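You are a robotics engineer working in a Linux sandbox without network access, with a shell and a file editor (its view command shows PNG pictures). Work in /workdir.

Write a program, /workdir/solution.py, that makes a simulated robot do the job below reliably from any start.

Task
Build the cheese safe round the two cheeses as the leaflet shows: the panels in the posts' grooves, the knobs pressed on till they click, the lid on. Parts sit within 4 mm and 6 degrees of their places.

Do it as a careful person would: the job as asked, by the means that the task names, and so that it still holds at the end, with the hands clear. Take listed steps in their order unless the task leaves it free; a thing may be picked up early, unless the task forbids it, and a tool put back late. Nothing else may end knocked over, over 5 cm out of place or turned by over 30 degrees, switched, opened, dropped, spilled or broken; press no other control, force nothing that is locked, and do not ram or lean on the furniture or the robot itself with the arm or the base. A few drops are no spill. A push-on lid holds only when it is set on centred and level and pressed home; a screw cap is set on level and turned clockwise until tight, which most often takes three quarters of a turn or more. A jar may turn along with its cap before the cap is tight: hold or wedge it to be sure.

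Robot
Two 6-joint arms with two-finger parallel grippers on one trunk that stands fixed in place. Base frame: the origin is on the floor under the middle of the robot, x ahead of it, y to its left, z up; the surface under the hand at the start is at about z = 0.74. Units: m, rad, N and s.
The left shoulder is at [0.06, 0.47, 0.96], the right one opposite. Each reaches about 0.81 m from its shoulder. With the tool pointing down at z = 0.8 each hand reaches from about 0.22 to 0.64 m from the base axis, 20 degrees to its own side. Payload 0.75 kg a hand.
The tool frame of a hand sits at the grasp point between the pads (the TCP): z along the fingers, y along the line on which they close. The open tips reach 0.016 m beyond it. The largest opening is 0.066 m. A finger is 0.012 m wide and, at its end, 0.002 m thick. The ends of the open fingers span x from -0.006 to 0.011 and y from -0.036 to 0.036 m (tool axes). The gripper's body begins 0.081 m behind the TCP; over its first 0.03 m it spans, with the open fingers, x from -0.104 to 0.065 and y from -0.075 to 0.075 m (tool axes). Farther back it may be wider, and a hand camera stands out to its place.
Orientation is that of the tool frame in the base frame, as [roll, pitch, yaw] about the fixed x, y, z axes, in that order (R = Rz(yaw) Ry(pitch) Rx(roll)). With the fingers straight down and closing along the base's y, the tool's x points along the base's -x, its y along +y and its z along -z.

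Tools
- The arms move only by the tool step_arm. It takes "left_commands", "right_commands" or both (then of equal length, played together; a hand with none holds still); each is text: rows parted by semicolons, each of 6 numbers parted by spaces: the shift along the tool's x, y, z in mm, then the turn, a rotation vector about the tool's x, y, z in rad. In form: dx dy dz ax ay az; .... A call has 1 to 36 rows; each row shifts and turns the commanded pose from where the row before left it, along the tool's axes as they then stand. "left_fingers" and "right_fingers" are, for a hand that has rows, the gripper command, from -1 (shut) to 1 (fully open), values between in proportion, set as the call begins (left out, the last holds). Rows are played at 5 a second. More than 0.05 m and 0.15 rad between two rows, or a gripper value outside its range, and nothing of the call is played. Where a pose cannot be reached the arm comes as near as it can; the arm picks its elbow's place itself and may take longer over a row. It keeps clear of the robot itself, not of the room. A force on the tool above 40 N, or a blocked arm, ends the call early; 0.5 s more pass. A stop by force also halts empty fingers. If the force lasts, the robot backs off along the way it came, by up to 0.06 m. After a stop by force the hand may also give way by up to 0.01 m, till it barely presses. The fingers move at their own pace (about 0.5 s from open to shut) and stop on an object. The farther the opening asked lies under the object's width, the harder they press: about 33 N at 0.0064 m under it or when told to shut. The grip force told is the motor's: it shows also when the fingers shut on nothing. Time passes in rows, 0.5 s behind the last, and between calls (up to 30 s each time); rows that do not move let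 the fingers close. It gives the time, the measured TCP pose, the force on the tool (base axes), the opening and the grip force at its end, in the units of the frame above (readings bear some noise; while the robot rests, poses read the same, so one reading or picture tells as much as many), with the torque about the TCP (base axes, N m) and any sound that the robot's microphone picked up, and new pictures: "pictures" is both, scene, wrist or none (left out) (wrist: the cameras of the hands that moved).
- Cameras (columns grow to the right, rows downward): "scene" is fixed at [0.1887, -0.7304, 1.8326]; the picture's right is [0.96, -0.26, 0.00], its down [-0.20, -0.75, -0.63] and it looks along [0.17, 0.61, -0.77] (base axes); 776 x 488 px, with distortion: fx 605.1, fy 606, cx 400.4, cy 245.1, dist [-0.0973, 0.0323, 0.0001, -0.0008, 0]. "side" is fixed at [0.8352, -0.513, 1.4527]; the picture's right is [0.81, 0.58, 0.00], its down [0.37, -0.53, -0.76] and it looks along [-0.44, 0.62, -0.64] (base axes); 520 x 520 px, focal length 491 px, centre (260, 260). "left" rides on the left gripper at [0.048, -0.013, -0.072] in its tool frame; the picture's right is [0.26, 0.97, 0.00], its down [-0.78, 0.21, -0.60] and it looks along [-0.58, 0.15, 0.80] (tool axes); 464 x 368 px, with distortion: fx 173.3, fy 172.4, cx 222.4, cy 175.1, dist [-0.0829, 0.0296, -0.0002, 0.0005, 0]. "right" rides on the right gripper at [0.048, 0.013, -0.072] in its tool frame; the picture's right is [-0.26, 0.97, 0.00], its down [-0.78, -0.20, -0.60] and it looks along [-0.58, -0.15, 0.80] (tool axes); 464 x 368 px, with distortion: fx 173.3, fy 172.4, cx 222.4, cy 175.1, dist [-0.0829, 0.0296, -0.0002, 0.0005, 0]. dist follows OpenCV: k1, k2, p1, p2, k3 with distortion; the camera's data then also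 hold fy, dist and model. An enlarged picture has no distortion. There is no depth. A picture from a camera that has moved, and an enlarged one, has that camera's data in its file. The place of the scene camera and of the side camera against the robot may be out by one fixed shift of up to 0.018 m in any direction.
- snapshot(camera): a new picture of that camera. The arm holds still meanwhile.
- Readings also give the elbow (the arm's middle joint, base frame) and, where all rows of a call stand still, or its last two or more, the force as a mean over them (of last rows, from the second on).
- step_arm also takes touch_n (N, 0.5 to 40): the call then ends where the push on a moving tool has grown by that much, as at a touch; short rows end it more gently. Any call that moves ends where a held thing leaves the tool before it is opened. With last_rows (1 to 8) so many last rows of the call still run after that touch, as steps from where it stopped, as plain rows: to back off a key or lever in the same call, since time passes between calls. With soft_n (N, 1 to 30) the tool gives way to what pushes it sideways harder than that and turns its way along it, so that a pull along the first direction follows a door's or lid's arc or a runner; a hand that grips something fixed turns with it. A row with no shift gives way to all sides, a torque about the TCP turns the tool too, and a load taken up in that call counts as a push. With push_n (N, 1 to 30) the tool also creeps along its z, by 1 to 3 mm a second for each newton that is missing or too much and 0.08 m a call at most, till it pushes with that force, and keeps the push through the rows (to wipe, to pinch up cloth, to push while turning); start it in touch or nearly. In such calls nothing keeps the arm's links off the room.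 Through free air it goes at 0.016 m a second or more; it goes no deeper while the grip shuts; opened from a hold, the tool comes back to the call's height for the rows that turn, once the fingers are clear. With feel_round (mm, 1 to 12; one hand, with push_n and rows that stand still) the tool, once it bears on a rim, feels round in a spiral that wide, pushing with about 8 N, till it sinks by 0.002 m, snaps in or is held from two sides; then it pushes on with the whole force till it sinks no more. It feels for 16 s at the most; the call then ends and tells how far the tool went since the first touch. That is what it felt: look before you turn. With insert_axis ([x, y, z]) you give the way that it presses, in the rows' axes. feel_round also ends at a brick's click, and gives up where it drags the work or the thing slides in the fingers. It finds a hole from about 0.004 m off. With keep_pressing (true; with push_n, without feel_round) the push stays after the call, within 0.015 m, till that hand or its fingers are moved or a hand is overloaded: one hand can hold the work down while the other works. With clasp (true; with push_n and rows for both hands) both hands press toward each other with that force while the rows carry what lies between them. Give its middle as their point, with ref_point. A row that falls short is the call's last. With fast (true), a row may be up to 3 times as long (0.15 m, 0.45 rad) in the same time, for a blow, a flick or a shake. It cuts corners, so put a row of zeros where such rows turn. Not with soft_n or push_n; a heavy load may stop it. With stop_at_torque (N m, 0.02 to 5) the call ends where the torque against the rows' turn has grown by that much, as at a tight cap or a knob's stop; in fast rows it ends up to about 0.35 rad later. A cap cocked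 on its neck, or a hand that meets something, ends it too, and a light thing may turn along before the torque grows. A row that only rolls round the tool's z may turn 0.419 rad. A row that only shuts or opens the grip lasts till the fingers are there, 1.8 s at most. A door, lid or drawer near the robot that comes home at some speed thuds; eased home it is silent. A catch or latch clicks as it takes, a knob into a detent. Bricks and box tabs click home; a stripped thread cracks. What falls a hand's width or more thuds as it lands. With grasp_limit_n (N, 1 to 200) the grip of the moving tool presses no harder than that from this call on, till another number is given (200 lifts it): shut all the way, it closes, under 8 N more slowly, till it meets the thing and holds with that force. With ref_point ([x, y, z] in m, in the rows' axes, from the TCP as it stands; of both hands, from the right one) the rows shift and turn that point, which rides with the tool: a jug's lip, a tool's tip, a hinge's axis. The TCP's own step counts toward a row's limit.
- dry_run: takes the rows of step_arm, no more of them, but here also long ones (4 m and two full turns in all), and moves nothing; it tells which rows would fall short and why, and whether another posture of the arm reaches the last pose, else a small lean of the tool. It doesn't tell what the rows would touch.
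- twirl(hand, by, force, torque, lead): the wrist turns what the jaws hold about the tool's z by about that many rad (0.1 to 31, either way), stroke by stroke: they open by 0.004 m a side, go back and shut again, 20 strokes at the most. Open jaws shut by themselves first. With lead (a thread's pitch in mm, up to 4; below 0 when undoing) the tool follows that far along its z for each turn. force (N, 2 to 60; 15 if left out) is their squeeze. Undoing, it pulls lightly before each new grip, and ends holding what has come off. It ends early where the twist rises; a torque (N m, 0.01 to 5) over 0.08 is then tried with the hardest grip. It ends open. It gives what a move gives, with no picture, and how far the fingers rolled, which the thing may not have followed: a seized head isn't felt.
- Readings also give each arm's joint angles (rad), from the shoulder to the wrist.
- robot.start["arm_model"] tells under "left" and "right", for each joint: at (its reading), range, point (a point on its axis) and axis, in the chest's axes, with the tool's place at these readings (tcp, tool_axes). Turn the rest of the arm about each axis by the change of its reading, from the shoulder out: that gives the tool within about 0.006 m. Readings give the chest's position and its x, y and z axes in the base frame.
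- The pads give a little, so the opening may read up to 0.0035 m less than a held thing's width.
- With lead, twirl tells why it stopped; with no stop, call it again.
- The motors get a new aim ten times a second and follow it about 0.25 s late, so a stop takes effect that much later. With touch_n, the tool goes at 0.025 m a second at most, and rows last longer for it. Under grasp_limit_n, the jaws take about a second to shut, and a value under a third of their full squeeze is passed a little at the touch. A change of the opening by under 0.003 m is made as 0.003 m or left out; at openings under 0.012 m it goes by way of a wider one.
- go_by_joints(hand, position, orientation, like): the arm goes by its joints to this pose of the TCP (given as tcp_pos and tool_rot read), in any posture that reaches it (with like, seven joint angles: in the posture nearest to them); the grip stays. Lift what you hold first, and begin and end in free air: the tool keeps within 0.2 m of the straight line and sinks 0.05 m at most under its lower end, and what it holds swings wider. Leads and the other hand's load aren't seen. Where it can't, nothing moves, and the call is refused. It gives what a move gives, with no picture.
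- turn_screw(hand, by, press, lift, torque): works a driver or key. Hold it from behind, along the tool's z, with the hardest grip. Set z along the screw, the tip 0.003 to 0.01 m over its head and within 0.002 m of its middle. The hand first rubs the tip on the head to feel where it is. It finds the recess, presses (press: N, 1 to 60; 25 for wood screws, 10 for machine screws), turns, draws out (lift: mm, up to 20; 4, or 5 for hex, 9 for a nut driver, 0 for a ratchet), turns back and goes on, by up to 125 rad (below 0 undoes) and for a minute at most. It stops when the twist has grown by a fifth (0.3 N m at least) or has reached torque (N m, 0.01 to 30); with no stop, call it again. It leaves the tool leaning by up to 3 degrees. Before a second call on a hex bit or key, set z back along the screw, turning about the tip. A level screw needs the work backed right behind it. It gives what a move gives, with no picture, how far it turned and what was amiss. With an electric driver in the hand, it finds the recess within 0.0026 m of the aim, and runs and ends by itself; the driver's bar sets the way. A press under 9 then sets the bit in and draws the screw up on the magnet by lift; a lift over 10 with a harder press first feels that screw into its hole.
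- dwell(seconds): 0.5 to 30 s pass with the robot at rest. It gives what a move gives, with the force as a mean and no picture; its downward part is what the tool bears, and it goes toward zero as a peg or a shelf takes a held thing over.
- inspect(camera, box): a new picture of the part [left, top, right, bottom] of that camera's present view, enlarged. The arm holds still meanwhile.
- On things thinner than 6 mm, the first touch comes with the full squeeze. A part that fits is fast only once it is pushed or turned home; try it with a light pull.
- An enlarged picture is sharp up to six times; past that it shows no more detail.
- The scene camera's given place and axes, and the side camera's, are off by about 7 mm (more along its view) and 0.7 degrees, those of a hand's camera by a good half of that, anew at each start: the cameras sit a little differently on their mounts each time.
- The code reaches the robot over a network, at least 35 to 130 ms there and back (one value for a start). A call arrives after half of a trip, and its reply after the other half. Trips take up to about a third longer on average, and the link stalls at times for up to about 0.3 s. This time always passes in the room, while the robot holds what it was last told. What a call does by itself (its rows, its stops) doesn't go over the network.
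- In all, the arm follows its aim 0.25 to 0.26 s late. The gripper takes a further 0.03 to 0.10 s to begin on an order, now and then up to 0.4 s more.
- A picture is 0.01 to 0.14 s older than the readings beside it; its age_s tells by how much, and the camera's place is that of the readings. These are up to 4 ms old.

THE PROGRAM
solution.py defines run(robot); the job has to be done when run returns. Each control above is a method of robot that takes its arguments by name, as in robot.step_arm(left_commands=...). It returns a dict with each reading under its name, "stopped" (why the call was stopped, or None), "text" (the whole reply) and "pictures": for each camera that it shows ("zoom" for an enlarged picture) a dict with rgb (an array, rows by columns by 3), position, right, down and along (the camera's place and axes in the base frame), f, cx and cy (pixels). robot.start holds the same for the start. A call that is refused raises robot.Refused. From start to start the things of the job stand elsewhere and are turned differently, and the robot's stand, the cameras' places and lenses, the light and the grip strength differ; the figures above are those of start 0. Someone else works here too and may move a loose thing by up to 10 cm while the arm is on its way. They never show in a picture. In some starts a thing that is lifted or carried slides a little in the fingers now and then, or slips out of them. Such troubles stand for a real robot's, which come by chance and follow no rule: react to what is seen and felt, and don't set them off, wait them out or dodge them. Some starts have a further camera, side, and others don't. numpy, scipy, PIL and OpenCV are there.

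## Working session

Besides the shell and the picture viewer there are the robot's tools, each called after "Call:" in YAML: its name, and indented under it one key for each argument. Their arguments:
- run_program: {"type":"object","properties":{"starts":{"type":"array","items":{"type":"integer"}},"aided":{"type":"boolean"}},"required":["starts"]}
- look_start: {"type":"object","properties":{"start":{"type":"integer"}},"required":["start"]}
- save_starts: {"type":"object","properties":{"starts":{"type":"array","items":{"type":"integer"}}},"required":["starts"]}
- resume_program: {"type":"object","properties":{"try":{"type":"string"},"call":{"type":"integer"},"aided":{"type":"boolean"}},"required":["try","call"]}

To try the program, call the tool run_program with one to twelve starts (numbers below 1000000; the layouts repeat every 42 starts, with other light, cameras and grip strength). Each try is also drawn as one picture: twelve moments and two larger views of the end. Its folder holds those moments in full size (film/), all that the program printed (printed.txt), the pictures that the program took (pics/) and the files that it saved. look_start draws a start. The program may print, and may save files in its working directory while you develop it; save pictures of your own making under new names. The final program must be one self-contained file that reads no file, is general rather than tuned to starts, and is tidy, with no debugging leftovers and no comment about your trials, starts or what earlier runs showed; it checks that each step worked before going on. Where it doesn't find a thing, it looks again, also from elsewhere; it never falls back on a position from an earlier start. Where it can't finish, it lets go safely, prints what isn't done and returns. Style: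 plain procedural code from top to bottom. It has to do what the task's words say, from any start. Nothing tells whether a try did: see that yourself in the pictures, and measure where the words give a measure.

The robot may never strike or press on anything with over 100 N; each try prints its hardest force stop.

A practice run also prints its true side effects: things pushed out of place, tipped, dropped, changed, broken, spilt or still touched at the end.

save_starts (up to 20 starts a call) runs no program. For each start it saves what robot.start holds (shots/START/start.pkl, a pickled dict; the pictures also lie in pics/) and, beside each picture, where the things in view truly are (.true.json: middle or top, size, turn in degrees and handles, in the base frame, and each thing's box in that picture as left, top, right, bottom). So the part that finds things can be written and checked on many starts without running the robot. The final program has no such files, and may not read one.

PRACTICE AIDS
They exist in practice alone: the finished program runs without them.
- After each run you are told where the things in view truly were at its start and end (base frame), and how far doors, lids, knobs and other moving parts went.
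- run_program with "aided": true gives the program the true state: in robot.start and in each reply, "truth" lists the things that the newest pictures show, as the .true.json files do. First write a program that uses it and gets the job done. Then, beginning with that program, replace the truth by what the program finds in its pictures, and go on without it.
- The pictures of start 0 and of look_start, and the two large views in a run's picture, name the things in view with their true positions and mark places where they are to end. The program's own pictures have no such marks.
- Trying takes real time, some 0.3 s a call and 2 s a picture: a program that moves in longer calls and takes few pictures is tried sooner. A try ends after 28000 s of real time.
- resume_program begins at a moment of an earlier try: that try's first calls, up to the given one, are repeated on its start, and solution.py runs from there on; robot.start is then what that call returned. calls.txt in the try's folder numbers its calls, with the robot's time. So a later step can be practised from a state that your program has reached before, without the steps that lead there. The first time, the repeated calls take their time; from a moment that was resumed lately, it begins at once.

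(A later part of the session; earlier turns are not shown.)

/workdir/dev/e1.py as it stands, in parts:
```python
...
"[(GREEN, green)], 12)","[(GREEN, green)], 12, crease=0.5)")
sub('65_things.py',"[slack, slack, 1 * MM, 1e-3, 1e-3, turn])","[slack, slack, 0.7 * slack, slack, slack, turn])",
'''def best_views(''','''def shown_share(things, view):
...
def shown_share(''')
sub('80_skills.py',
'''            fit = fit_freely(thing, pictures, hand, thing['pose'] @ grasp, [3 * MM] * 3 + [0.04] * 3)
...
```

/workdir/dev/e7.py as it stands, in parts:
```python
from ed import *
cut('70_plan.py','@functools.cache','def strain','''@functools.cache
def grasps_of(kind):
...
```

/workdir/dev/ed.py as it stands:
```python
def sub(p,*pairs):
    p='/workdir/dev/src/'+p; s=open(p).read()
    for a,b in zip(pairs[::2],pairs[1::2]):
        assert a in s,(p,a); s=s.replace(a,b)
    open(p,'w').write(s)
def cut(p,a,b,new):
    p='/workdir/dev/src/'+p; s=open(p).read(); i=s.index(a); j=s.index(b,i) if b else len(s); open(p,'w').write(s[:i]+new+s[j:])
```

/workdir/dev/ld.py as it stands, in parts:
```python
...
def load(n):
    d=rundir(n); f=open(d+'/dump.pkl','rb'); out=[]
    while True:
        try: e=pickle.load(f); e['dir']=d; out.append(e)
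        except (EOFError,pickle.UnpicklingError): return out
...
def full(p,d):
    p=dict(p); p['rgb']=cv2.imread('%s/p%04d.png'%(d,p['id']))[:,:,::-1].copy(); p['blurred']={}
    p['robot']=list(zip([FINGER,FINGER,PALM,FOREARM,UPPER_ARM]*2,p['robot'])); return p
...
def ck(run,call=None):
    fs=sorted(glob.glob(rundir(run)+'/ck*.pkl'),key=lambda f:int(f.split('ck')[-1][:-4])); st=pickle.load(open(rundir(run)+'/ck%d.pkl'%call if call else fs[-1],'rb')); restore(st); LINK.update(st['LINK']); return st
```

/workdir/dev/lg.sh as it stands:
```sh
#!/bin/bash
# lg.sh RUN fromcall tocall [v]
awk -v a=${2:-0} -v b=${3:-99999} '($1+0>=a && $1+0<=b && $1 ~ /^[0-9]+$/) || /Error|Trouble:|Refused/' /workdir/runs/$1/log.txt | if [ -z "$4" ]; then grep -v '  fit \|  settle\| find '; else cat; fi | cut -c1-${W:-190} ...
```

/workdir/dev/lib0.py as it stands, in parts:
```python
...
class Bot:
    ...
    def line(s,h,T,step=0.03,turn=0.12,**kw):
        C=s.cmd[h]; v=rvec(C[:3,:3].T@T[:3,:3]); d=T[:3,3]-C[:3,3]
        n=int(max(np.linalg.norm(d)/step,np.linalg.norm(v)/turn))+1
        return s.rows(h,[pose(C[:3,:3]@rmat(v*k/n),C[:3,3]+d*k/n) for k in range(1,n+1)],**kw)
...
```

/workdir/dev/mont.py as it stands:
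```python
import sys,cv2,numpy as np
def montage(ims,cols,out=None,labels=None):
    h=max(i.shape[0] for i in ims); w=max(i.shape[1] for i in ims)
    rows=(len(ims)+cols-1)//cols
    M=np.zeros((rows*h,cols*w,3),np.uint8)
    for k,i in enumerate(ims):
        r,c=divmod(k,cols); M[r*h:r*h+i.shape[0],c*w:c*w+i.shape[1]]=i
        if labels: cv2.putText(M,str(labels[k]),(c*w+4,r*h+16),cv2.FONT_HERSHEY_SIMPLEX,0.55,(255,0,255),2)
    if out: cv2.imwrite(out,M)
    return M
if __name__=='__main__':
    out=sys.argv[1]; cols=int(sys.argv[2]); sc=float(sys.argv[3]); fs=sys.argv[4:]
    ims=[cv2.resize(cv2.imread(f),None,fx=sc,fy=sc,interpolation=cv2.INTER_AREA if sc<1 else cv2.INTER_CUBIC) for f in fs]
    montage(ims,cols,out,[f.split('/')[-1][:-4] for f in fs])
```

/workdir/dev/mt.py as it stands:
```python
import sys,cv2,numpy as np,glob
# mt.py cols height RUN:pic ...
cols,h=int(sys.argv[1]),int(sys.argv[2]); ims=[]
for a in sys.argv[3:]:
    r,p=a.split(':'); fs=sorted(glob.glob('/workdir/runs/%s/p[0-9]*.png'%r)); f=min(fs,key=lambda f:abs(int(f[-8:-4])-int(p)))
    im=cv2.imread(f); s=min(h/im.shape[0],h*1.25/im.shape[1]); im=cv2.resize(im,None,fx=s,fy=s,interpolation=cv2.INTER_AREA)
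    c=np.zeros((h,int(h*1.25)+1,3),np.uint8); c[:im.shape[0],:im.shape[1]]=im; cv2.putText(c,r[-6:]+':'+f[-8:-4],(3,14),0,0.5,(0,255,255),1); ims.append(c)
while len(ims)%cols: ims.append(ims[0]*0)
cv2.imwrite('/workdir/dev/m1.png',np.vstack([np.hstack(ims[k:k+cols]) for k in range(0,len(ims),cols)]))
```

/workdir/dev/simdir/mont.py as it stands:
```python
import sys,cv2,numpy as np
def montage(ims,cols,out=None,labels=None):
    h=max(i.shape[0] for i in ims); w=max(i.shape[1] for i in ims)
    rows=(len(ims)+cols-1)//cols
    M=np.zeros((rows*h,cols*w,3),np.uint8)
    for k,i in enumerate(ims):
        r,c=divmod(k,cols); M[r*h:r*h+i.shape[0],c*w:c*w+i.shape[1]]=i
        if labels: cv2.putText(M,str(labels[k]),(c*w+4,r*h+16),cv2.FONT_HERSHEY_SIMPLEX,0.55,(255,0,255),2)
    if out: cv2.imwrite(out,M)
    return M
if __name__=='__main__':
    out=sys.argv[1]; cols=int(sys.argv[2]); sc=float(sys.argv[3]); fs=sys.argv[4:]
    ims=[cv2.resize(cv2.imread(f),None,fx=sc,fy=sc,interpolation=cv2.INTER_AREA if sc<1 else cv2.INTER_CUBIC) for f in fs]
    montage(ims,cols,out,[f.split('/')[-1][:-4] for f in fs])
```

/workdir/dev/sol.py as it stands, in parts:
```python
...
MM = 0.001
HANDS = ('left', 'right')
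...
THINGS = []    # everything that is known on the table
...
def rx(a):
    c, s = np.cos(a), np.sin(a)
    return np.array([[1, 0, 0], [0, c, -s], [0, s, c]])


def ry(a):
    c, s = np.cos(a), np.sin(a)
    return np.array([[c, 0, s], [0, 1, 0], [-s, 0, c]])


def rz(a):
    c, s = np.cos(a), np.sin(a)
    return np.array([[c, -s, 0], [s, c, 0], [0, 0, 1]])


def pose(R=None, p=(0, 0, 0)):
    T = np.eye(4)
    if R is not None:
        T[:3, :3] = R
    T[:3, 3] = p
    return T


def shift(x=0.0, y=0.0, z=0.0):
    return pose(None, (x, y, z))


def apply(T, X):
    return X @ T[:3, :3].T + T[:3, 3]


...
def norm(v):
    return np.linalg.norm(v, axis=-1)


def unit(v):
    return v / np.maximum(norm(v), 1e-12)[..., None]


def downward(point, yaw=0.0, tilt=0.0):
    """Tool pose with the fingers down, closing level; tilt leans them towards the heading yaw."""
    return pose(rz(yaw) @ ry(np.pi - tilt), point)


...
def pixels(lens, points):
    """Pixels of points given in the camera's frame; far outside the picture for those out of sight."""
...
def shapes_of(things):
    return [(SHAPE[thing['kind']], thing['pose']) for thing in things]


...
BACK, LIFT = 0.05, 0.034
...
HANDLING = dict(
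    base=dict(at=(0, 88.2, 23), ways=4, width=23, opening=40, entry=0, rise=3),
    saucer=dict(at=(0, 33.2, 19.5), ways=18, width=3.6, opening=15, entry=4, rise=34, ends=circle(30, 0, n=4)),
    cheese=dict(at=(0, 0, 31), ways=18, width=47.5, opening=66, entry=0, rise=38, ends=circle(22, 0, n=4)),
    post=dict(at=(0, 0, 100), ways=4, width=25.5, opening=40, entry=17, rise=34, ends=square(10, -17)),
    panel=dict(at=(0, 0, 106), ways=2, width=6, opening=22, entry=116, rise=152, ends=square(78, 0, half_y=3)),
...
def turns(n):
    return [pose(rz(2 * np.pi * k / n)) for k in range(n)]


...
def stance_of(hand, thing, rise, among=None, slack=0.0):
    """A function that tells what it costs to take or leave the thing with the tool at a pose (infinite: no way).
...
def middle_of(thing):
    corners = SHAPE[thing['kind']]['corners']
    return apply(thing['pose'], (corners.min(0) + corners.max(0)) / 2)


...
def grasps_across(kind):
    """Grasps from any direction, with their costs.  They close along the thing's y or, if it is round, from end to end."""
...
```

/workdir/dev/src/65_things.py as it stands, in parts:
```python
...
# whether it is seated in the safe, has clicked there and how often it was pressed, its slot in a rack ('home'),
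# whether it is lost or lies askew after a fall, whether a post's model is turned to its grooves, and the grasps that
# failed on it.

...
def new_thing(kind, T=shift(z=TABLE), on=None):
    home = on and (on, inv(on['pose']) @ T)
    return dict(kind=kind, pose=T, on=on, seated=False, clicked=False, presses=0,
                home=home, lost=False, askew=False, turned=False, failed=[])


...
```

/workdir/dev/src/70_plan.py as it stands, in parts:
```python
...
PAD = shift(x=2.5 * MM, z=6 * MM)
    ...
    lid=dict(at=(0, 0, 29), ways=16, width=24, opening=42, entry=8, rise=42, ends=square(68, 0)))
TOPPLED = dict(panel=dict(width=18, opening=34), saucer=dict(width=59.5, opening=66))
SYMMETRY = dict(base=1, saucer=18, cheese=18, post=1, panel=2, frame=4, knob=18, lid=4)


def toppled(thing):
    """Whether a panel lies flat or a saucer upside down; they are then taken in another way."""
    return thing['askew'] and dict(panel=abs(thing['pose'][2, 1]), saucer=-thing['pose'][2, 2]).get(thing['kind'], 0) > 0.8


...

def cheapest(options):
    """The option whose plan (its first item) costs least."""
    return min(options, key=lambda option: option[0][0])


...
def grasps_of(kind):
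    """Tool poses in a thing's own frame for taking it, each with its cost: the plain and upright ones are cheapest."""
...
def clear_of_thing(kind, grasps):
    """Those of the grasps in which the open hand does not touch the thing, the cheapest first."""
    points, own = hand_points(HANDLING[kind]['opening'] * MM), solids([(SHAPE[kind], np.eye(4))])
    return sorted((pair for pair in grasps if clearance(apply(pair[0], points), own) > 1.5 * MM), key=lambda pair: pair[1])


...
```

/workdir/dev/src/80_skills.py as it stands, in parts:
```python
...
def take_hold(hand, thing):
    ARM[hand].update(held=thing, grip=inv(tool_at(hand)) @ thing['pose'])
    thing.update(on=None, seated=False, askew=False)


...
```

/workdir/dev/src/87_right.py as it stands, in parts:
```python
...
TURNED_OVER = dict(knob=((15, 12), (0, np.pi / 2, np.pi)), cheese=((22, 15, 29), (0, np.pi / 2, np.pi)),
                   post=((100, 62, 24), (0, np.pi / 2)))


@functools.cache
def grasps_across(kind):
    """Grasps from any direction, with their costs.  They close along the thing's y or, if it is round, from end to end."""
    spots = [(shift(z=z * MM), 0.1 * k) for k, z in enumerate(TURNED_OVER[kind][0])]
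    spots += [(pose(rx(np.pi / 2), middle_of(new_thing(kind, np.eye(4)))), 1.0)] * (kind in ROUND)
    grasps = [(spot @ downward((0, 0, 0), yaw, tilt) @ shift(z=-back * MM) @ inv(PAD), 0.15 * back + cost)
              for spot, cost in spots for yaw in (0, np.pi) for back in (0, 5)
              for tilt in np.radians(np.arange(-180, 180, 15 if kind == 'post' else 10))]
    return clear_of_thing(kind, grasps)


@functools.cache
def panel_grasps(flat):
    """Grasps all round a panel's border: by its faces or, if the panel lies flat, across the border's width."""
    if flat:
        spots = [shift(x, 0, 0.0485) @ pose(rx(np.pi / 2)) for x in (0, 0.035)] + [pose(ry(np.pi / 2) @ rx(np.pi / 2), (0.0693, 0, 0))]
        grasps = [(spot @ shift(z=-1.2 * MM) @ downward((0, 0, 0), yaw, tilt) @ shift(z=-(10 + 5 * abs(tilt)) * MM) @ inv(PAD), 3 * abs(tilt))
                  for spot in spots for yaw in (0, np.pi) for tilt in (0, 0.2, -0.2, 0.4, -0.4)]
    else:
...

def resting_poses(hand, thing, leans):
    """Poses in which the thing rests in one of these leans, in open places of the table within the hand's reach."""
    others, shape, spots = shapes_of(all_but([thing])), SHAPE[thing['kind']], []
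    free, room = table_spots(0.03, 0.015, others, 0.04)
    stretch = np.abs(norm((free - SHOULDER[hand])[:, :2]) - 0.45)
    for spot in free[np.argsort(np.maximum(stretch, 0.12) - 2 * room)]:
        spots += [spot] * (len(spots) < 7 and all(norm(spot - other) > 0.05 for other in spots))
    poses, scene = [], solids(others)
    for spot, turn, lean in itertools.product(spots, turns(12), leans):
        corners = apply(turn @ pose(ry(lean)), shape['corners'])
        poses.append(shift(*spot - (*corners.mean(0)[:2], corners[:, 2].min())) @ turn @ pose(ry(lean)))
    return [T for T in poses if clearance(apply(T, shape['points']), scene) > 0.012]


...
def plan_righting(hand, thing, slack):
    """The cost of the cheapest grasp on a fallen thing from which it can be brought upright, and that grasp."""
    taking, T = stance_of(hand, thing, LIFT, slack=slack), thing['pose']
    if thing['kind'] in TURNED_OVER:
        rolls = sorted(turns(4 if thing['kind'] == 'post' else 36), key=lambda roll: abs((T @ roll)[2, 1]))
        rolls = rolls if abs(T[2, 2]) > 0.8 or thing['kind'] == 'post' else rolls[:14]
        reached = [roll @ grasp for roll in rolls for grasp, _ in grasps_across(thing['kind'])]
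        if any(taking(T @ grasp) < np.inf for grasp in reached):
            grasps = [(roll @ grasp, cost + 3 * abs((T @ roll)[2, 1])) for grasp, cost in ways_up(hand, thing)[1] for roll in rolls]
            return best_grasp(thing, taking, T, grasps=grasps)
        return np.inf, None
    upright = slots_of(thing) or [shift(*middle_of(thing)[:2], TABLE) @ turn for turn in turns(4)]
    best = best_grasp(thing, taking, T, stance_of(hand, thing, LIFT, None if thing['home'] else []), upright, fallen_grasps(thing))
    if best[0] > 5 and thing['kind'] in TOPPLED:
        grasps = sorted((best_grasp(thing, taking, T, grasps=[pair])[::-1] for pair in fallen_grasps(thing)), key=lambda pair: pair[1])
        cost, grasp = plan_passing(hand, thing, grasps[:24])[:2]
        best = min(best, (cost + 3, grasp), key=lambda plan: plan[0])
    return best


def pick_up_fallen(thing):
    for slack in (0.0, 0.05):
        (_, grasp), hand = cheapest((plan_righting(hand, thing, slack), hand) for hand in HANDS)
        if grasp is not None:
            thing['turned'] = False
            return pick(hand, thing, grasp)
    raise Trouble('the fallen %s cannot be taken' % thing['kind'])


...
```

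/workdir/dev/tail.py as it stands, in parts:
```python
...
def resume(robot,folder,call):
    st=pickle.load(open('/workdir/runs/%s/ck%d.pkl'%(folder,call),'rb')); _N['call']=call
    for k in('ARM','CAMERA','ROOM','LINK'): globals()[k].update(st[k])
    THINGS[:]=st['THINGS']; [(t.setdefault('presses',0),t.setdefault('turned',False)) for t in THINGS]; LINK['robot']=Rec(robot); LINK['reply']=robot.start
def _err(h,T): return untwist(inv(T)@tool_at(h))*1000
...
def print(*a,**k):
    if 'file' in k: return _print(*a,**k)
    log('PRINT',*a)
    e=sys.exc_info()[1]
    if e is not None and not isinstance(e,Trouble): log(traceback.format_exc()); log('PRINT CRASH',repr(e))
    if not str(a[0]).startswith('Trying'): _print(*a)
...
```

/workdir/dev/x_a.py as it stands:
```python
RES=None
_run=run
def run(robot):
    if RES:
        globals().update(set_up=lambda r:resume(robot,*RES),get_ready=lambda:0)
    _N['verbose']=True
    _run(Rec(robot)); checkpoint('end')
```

View /workdir/dev/m1.png

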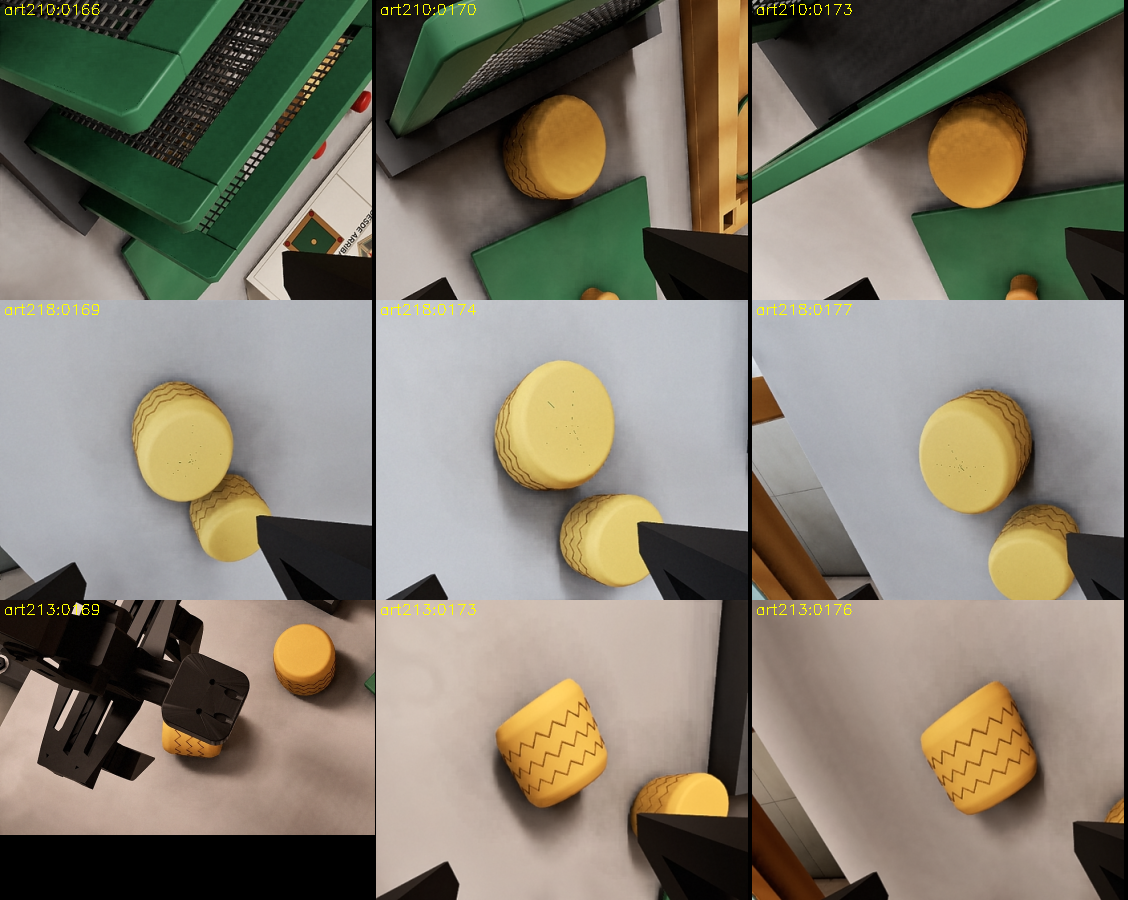

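```bash
cd /workdir/dev && cat > t64.py <<'E'
from ld import *
# unwrap the side of lying cheeses; flipped to true orientation
cases=[(211,232,180),(212,178,0),(213,176,180),(214,227,0),(215,173,0),(216,176,0),(216,391,0),(217,271,180)]
rows=[]
for s,call,flip in cases:
    D=load('030_start%d'%s); pics=[e for e in D if e['tag']=='pic' and e['pic']]
    nxt=[e for e in pics if e['call']>call][0]; t=[t for t in nxt['things'] if t['kind']=='cheese' and t['askew']][0]
    T=t['pose']@(shift(z=.0219)@pose(rx(np.pi))@shift(z=-.0219) if flip else np.eye(4))
    c=[e for e in pics if call-8<=e['call']<=call and e['pic']['name'] in HANDS]
    e=min(c,key=lambda e:abs(unit(e['pic']['pose'][:3,3]-middle_of(t))@T[:3,2])); p=full(e['pic'],e['dir'])
    eye=apply(inv(T),p['pose'][:3,3]); a=np.arctan2(eye[1],eye[0])
    z,x=np.mgrid[52:-8:300j,-30:30:280j]*MM
    P=np.stack([np.sqrt(np.maximum(0.0243**2-x**2,0)),x,z],-1).reshape(-1,3)@rz(a).T
    uv=pixels(p['lens'],apply(inv(p['pose'])@T,P)).reshape(300,280,2).astype(np.float32)
    im=cv2.remap(p['rgb'][:,:,::-1],uv[...,0],uv[...,1],cv2.INTER_CUBIC); cv2.putText(im,'%d f%d el%.0f'%(s,flip,np.degrees(np.arctan2(eye[2]-.022,norm(eye[:2])))),(3,14),0,.5,(0,0,0),1)
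    for zz in (0,22,44): cv2.line(im,(0,(52-zz)*5),(25,(52-zz)*5),(255,0,0),1)
    rows.append(im)
cv2.imwrite('m1.png',np.vstack([np.hstack(rows[:4]),np.hstack(rows[4:])]))
E
python t64.py && echo ok
```

```text
ok
```

View /workdir/dev/m1.png

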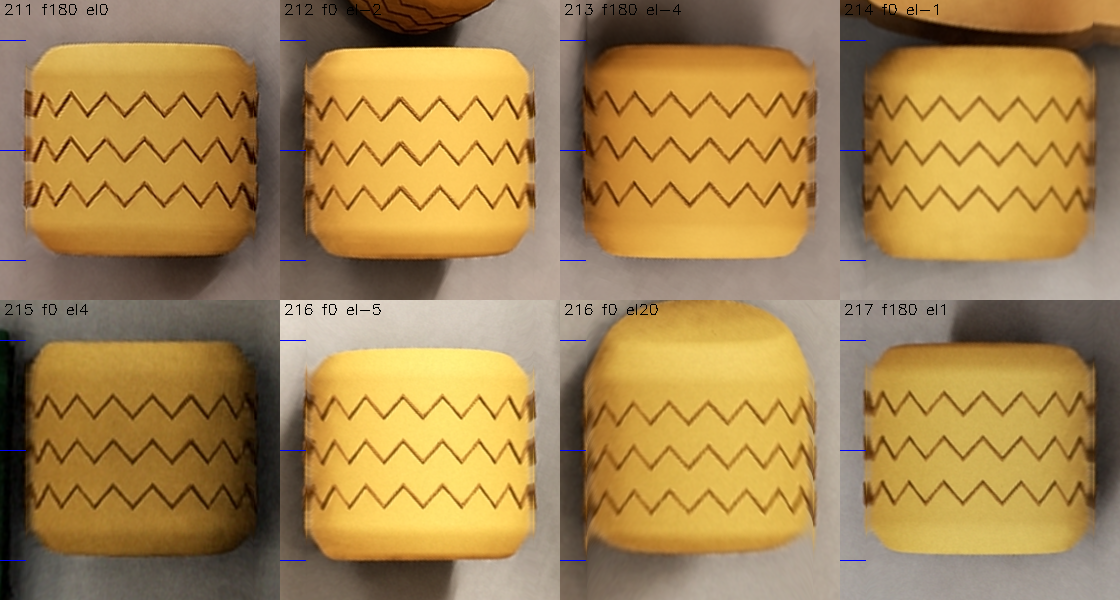

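```bash
cd /workdir && ls runs/030_start210/ck* runs/030_start216/ck* runs/030_start215/ck* | xargs -n1 basename | tr '\n' ' '; python dev/mt.py 3 330 030_start210:308 030_start216:307 030_start215:315 030_start215:325 030_start215:331 030_start215:364; W=170 bash dev/lg.sh 030_start215 318 372; grep -n "FINGER\|def finger_shapes" -A3 dev/src/20_shapes.py dev/src/30_arm.py | head -40
```

```text
ck150.pkl ck199.pkl ck286.pkl ck311.pkl ck314.pkl ck317.pkl ck320.pkl ck323.pkl ck326.pkl ck329.pkl ck358.pkl ck381.pkl ck147.pkl ck238.pkl ck292.pkl ck337.pkl ck347.pkl ck370.pkl ck381.pkl ck404.pkl ck427.pkl ck437.pkl ck464.pkl ck150.pkl ck256.pkl ck284.pkl ck310.pkl ck314.pkl ck318.pkl ck322.pkl ck326.pkl ck330.pkl ck334.pkl ck365.pkl ck431.pkl  318 568 make_out True [ 451.1 -201.1 759.7] ([456.0, -189.0, 758.0], 73)
 318 568 FOUND panel [ 452.4 -200.9 758.5] lean 74 askew True on None TRUE ([456.0, -189.0, 758.0], 73)
 318 568 approach right panel [ 507.5 -201.2 742.3] tilt 90
 330 584 lower 0.0 [-0.1 -0.3 -3.7 0.7 -0.9 -2.3] F [10.1 2.7 15.1]
 337 593 PRINT Trying again: the grip on the panel failed.
 337 593 ===== recover cpu 115 wall 651
 341 593 approach right panel [ 508.3 -201.2 743.3] tilt 90
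 347 604 STOCK moved [('panel', array([ 511. , -188.3, 742.4]))]
 347 604 PRINT Trying again: the panel has moved.
 347 604 ===== recover cpu 118 wall 664
 351 604 approach right panel [ 511. -188.3 742.4] tilt 90
 363 615 lower 0.0 [ 0.4 0.4 -2.9 -0.2 6.9 0.5] F [4.7 1.1 5.5]
 370 624 PRINT Trying again: the grip on the panel failed.
 370 624 ===== recover cpu 119 wall 680
dev/src/20_shapes.py:150:FINGER = make_shape([
dev/src/20_shapes.py-151-    np.r_[block((-3, 0, 16), (8, 2.5, 16)), block((-6, 0, 0), (11, 10, 0)), block((-26, 4, -50), (28, 29, -50))],
dev/src/20_shapes.py-152-    np.r_[block((-26, 4, -50), (28, 29, -50)), block((-26, 4, -100), (28, 43, -70))]], gap=5)
dev/src/20_shapes.py-153-PALM = make_shape([block((-40, -62, -110), (32, 62, -70)), block((-45, -35, -225), (32, 35, -110)),
--
dev/src/30_arm.py:89:def finger_shapes(T, width):
dev/src/30_arm.py-90-    mirror = pose(np.diag([1.0, -1.0, 1.0]))
dev/src/30_arm.py:91:    return [(FINGER, T @ shift(y=width / 2)), (FINGER, T @ mirror @ shift(y=width / 2))]
dev/src/30_arm.py-92-
dev/src/30_arm.py-93-
dev/src/30_arm.py-94-def arm_shapes(hand):
```

View /workdir/dev/m1.png

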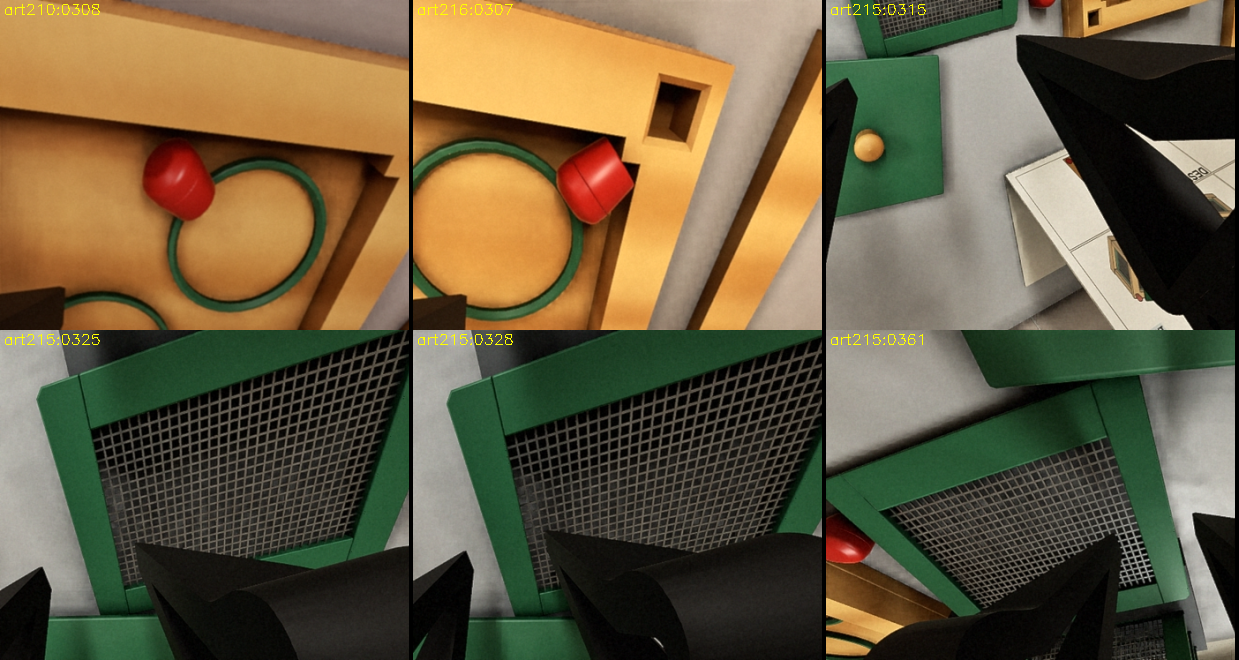

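```bash
cd /workdir/dev && cat > t65.py <<'E'
from ld import *
for run,call in (('030_start210',311),('030_start216',310)):
    ck(run,call); t=[t for t in THINGS if t['askew']][0]; T=t['pose']; print(run,apply(inv(THINGS[0]['pose']),middle_of(t))*1000,THINGS[0]['pose'][:3,:3].T@T[:3,2],T[:3,2])
    rolls=sorted(turns(36),key=lambda r:abs((T@r)[2,1]))[:14]
    for op in (38,32,28):
        HANDLING['knob']['opening']=op
        for h in HANDS:
            for name,among in (('all',None),('base',shapes_of(THINGS[:1])),('none',[])):
                st=stance_of(h,t,LIFT,among,slack=0.05); c=[st(T@r@g) for r in rolls for g,_ in grasps_across('knob')]
                print(op,h,name,np.isfinite(c).sum(),'%.1f'%min(c),end=' | ')
            print()
    HANDLING['knob']['opening']=38
E
python t65.py; grep -n "base=" -B12 -A3 src/20_shapes.py | head -50
```

```text
030_start210 [-4.88 58.32 20.06] [-0.74  0.65  0.18] [-0.58 -0.79  0.18]
38 left all 0 inf | 38 left base 0 inf | 38 left none 1054 0.0 | 
38 right all 0 inf | 38 right base 0 inf | 38 right none 140 0.2 | 
32 left all 28 0.5 | 32 left base 28 0.5 | 32 left none 1076 0.0 | 
32 right all 0 inf | 32 right base 0 inf | 32 right none 150 0.2 | 
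28 left all 66 0.0 | 28 left base 66 0.0 | 28 left none 1076 0.0 | 
28 right all 0 inf | 28 right base 0 inf | 28 right none 150 0.2 | 
030_start216 [63.08 61.67 24.18] [-0.68 -0.73 -0.01] [ 0.77 -0.64 -0.01]
38 left all 0 inf | 38 left base 0 inf | 38 left none 1312 0.0 | 
38 right all 0 inf | 38 right base 0 inf | 38 right none 0 inf | 
32 left all 0 inf | 32 left base 0 inf | 32 left none 1312 0.0 | 
32 right all 0 inf | 32 right base 0 inf | 32 right none 0 inf | 
28 left all 0 inf | 28 left base 0 inf | 28 left none 1312 0.0 | 
28 right all 0 inf | 28 right base 0 inf | 28 right none 0 inf | 
131-    return make_shape(drums(profile), [(tint, lathe(profile))], 6, tint)
132-
133-
134-def rack_shape(half_x, half_y, slots, slot_x, slot_y):
135-    edges = [loft([square(half_x, 0, half_y=half_y), square(half_x, 22, half_y=half_y)])]
136-    edges += [loft([square(slot_x, z, at, slot_y) for z in (22, 5)], 1)[:4] for at in slots]
137-    return make_shape([block((-half_x, -half_y, 0), (half_x, half_y, 22))], [(DARK, e) for e in edges], 20)
138-
139-
140-POST_SLOTS = [(x, 0) for x in (-84, -28, 28, 84)]
141-PANEL_SLOTS = [(0, y) for y in (-63, -21, 21, 63)]
142-SHAPE = dict(
143:    base=base_shape(), frame=frame_shape(), post=post_shape(), panel=panel_shape(), lid=lid_shape(),
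144-    saucer=saucer_shape(), post_rack=rack_shape(110, 25, POST_SLOTS, 7.5, 7.5),
145-    panel_rack=rack_shape(90, 78, PANEL_SLOTS, 79, 3.3),
146-    cheese=round_shape(YELLOW, [(21.3, 0), (23.6, 3.8), (24.3, 20), (24.2, 37), (21.7, 42.5), (18.8, 43.8)]),
```

```bash
cd /workdir/dev && grep -n "toppled\|TOPPLED" src/*.py && python - <<'E'
from ed import *
cut('70_plan.py',"TOPPLED = dict(","SYMMETRY = ","")
cut('70_plan.py',"def toppled(thing):","def cheapest(",'''def upturned(thing):
    """Whether it is a saucer that lies upside down; that is taken across its foot."""
    return thing['kind'] == 'saucer' and thing['askew'] and thing['pose'][2, 2] < -0.8


def size_of(thing, key):
    sizes = {**HANDLING[thing['kind']], **(dict(width=59.5, opening=66) if upturned(thing) else {})}
    if thing['cramped']:
        sizes['opening'] = min(sizes['opening'], sizes['width'] + 8)
    return sizes[key] * MM


''')
sub('65_things.py','''# whether it is lost or lies askew after a fall, whether a post's model is turned to its grooves, and the grasps that
# failed on it.''','''# whether after a fall it is lost, lies askew or is so cramped that the fingers come barely open, whether a post's
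# model is turned to its grooves, and the grasps that failed on it.''',"askew=False, turned=False","askew=False, cramped=False, turned=False")
sub('80_skills.py',"thing.update(on=None, seated=False, askew=False)","thing.update(on=None, seated=False, askew=False, cramped=False)")
cut('87_right.py','''@functools.cache
def panel_grasps(flat):''',"def resting_poses(",'''@functools.cache
def border_grasps():
    """Grasps all round a panel's border, with their costs."""
    flips = [shift(z=57.5 * MM) @ pose(R) for R in (np.eye(3), rx(np.pi), ry(np.pi), rz(np.pi))]
    grasps = [(flip @ shift(x * MM, 0, z * MM) @ downward((0, 0, 0), yaw, -tilt * np.cos(yaw)) @ inv(PAD), x / 200)
              for flip in flips for x, z in ((0, 48.5), (32, 48.5), (62, 46.5), (71, 50), (70, 25), (70, 0))
              for yaw in (0, np.pi) for tilt in np.radians(np.arange(-45, 136, 15))]
    return clear_of_thing('panel', grasps)


def fallen_grasps(thing):
    if upturned(thing):
        return [(turn @ pose(rx(np.pi), (0, 0, 5 * MM)) @ downward((0, 0, 0), 0, tilt) @ shift(z=-10 * MM) @ inv(PAD), 0)
                for turn in turns(12) for tilt in (0, 0.35, 0.7, -0.35)]
    return border_grasps() if thing['kind'] == 'panel' else grasps_of(thing['kind'])


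''')
sub('87_right.py',"thing['kind'] in TOPPLED","thing['kind'] in PASSED_OVER",
'''post=((100, 62, 24), (0, np.pi / 2)))
''','''post=((100, 62, 24), (0, np.pi / 2)))
PASSED_OVER = ('panel', 'saucer')
''',"for back in (0, 5)","for back in (0, 5, 8)",
'''    for slack in (0.0, 0.05):
        (_, grasp), hand''','''    for slack, thing['cramped'] in ((0.0, False), (0.05, False), (0.05, True)):
        (_, grasp), hand''')
sub('87_right.py','''    for slack, thing['cramped'] in ((0.0, False), (0.05, False), (0.05, True)):
''','''    for slack, cramped in ((0.0, False), (0.05, False), (0.05, True)):
        thing['cramped'] = cramped
''')
E
sed -i "s/t.setdefault('turned',False))/t.setdefault('turned',False),t.setdefault('cramped',False))/" tail.py
sed -i "s/restore(st); LINK.update(st\['LINK'\]); return st/restore(st); LINK.update(st['LINK']); [t.setdefault(k,False) for t in THINGS for k in ('turned','cramped')]; return st/" ld.py
cd /workdir && python dev/build.py x_g.py && cd dev && (timeout 550 python t62.py 030_start210:311 & timeout 550 python t62.py 030_start216:310; wait)
```

```text
src/70_plan.py:17:TOPPLED = dict(panel=dict(width=18, opening=34), saucer=dict(width=59.5, opening=66))
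src/70_plan.py:21:def toppled(thing):
src/70_plan.py:27:    return {**HANDLING[thing['kind']], **(TOPPLED[thing['kind']] if toppled(thing) else {})}[key] * MM
src/87_right.py:38:        return panel_grasps(toppled(thing))
src/87_right.py:39:    if toppled(thing):
src/87_right.py:97:    if best[0] > 5 and thing['kind'] in TOPPLED:
src/87_right.py:153:    _, _, second, meeting = plan_passing(hand, thing, [(inv(ARM[hand]['grip']), 0)] * (thing['kind'] in TOPPLED))
2880 lines
imports ok
030_start216:310 knob [462.82 216.72 764.18] lean 91
030_start210:311 knob [435.57 121.06 760.06] lean 80
  pick left tool 34 rel tool 110 [0.55 1.07 0.9  0.49 1.54 1.45]
  lay [530.   560.43 751.  ] lean 90 tool 20 [-0.32  0.78  1.42  0.38  1.08  1.1 ]
  pick left tool 40 rel tool 40 [ 0.12  0.81  1.53 -0.81  1.08  2.24]
  lay [530. 545. 740.] lean 0 tool 40 [ 0.13  0.81  1.53 -0.81  1.09 -0.89]
  OK 82s
  pick left tool 25 rel tool 70 [ 0.68  0.97  1.03 -0.23  1.52  0.08]
  lay [351.63 597.28 751.  ] lean 90 tool 20 [-0.44  0.58  1.86  0.06  1.06  0.06]
  pick left tool 40 rel tool 40 [-0.45  0.8   1.55  0.08  1.48  0.05]
  lay [500. 395. 740.] lean 0 tool 40 [ 0.47  0.68  1.8  -0.94  0.9   2.23]
  OK 139s
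```

```bash
cd /workdir
python dev/build.py x_a.py && rm -rf dev/bak/src_031 && cp -r dev/src dev/bak/src_031 && df -h /workdir | tail -1 && du -sh runs
```

```text
2854 lines
imports ok
/dev/vda        252G   14G   68G  17% /
13G	runs
```

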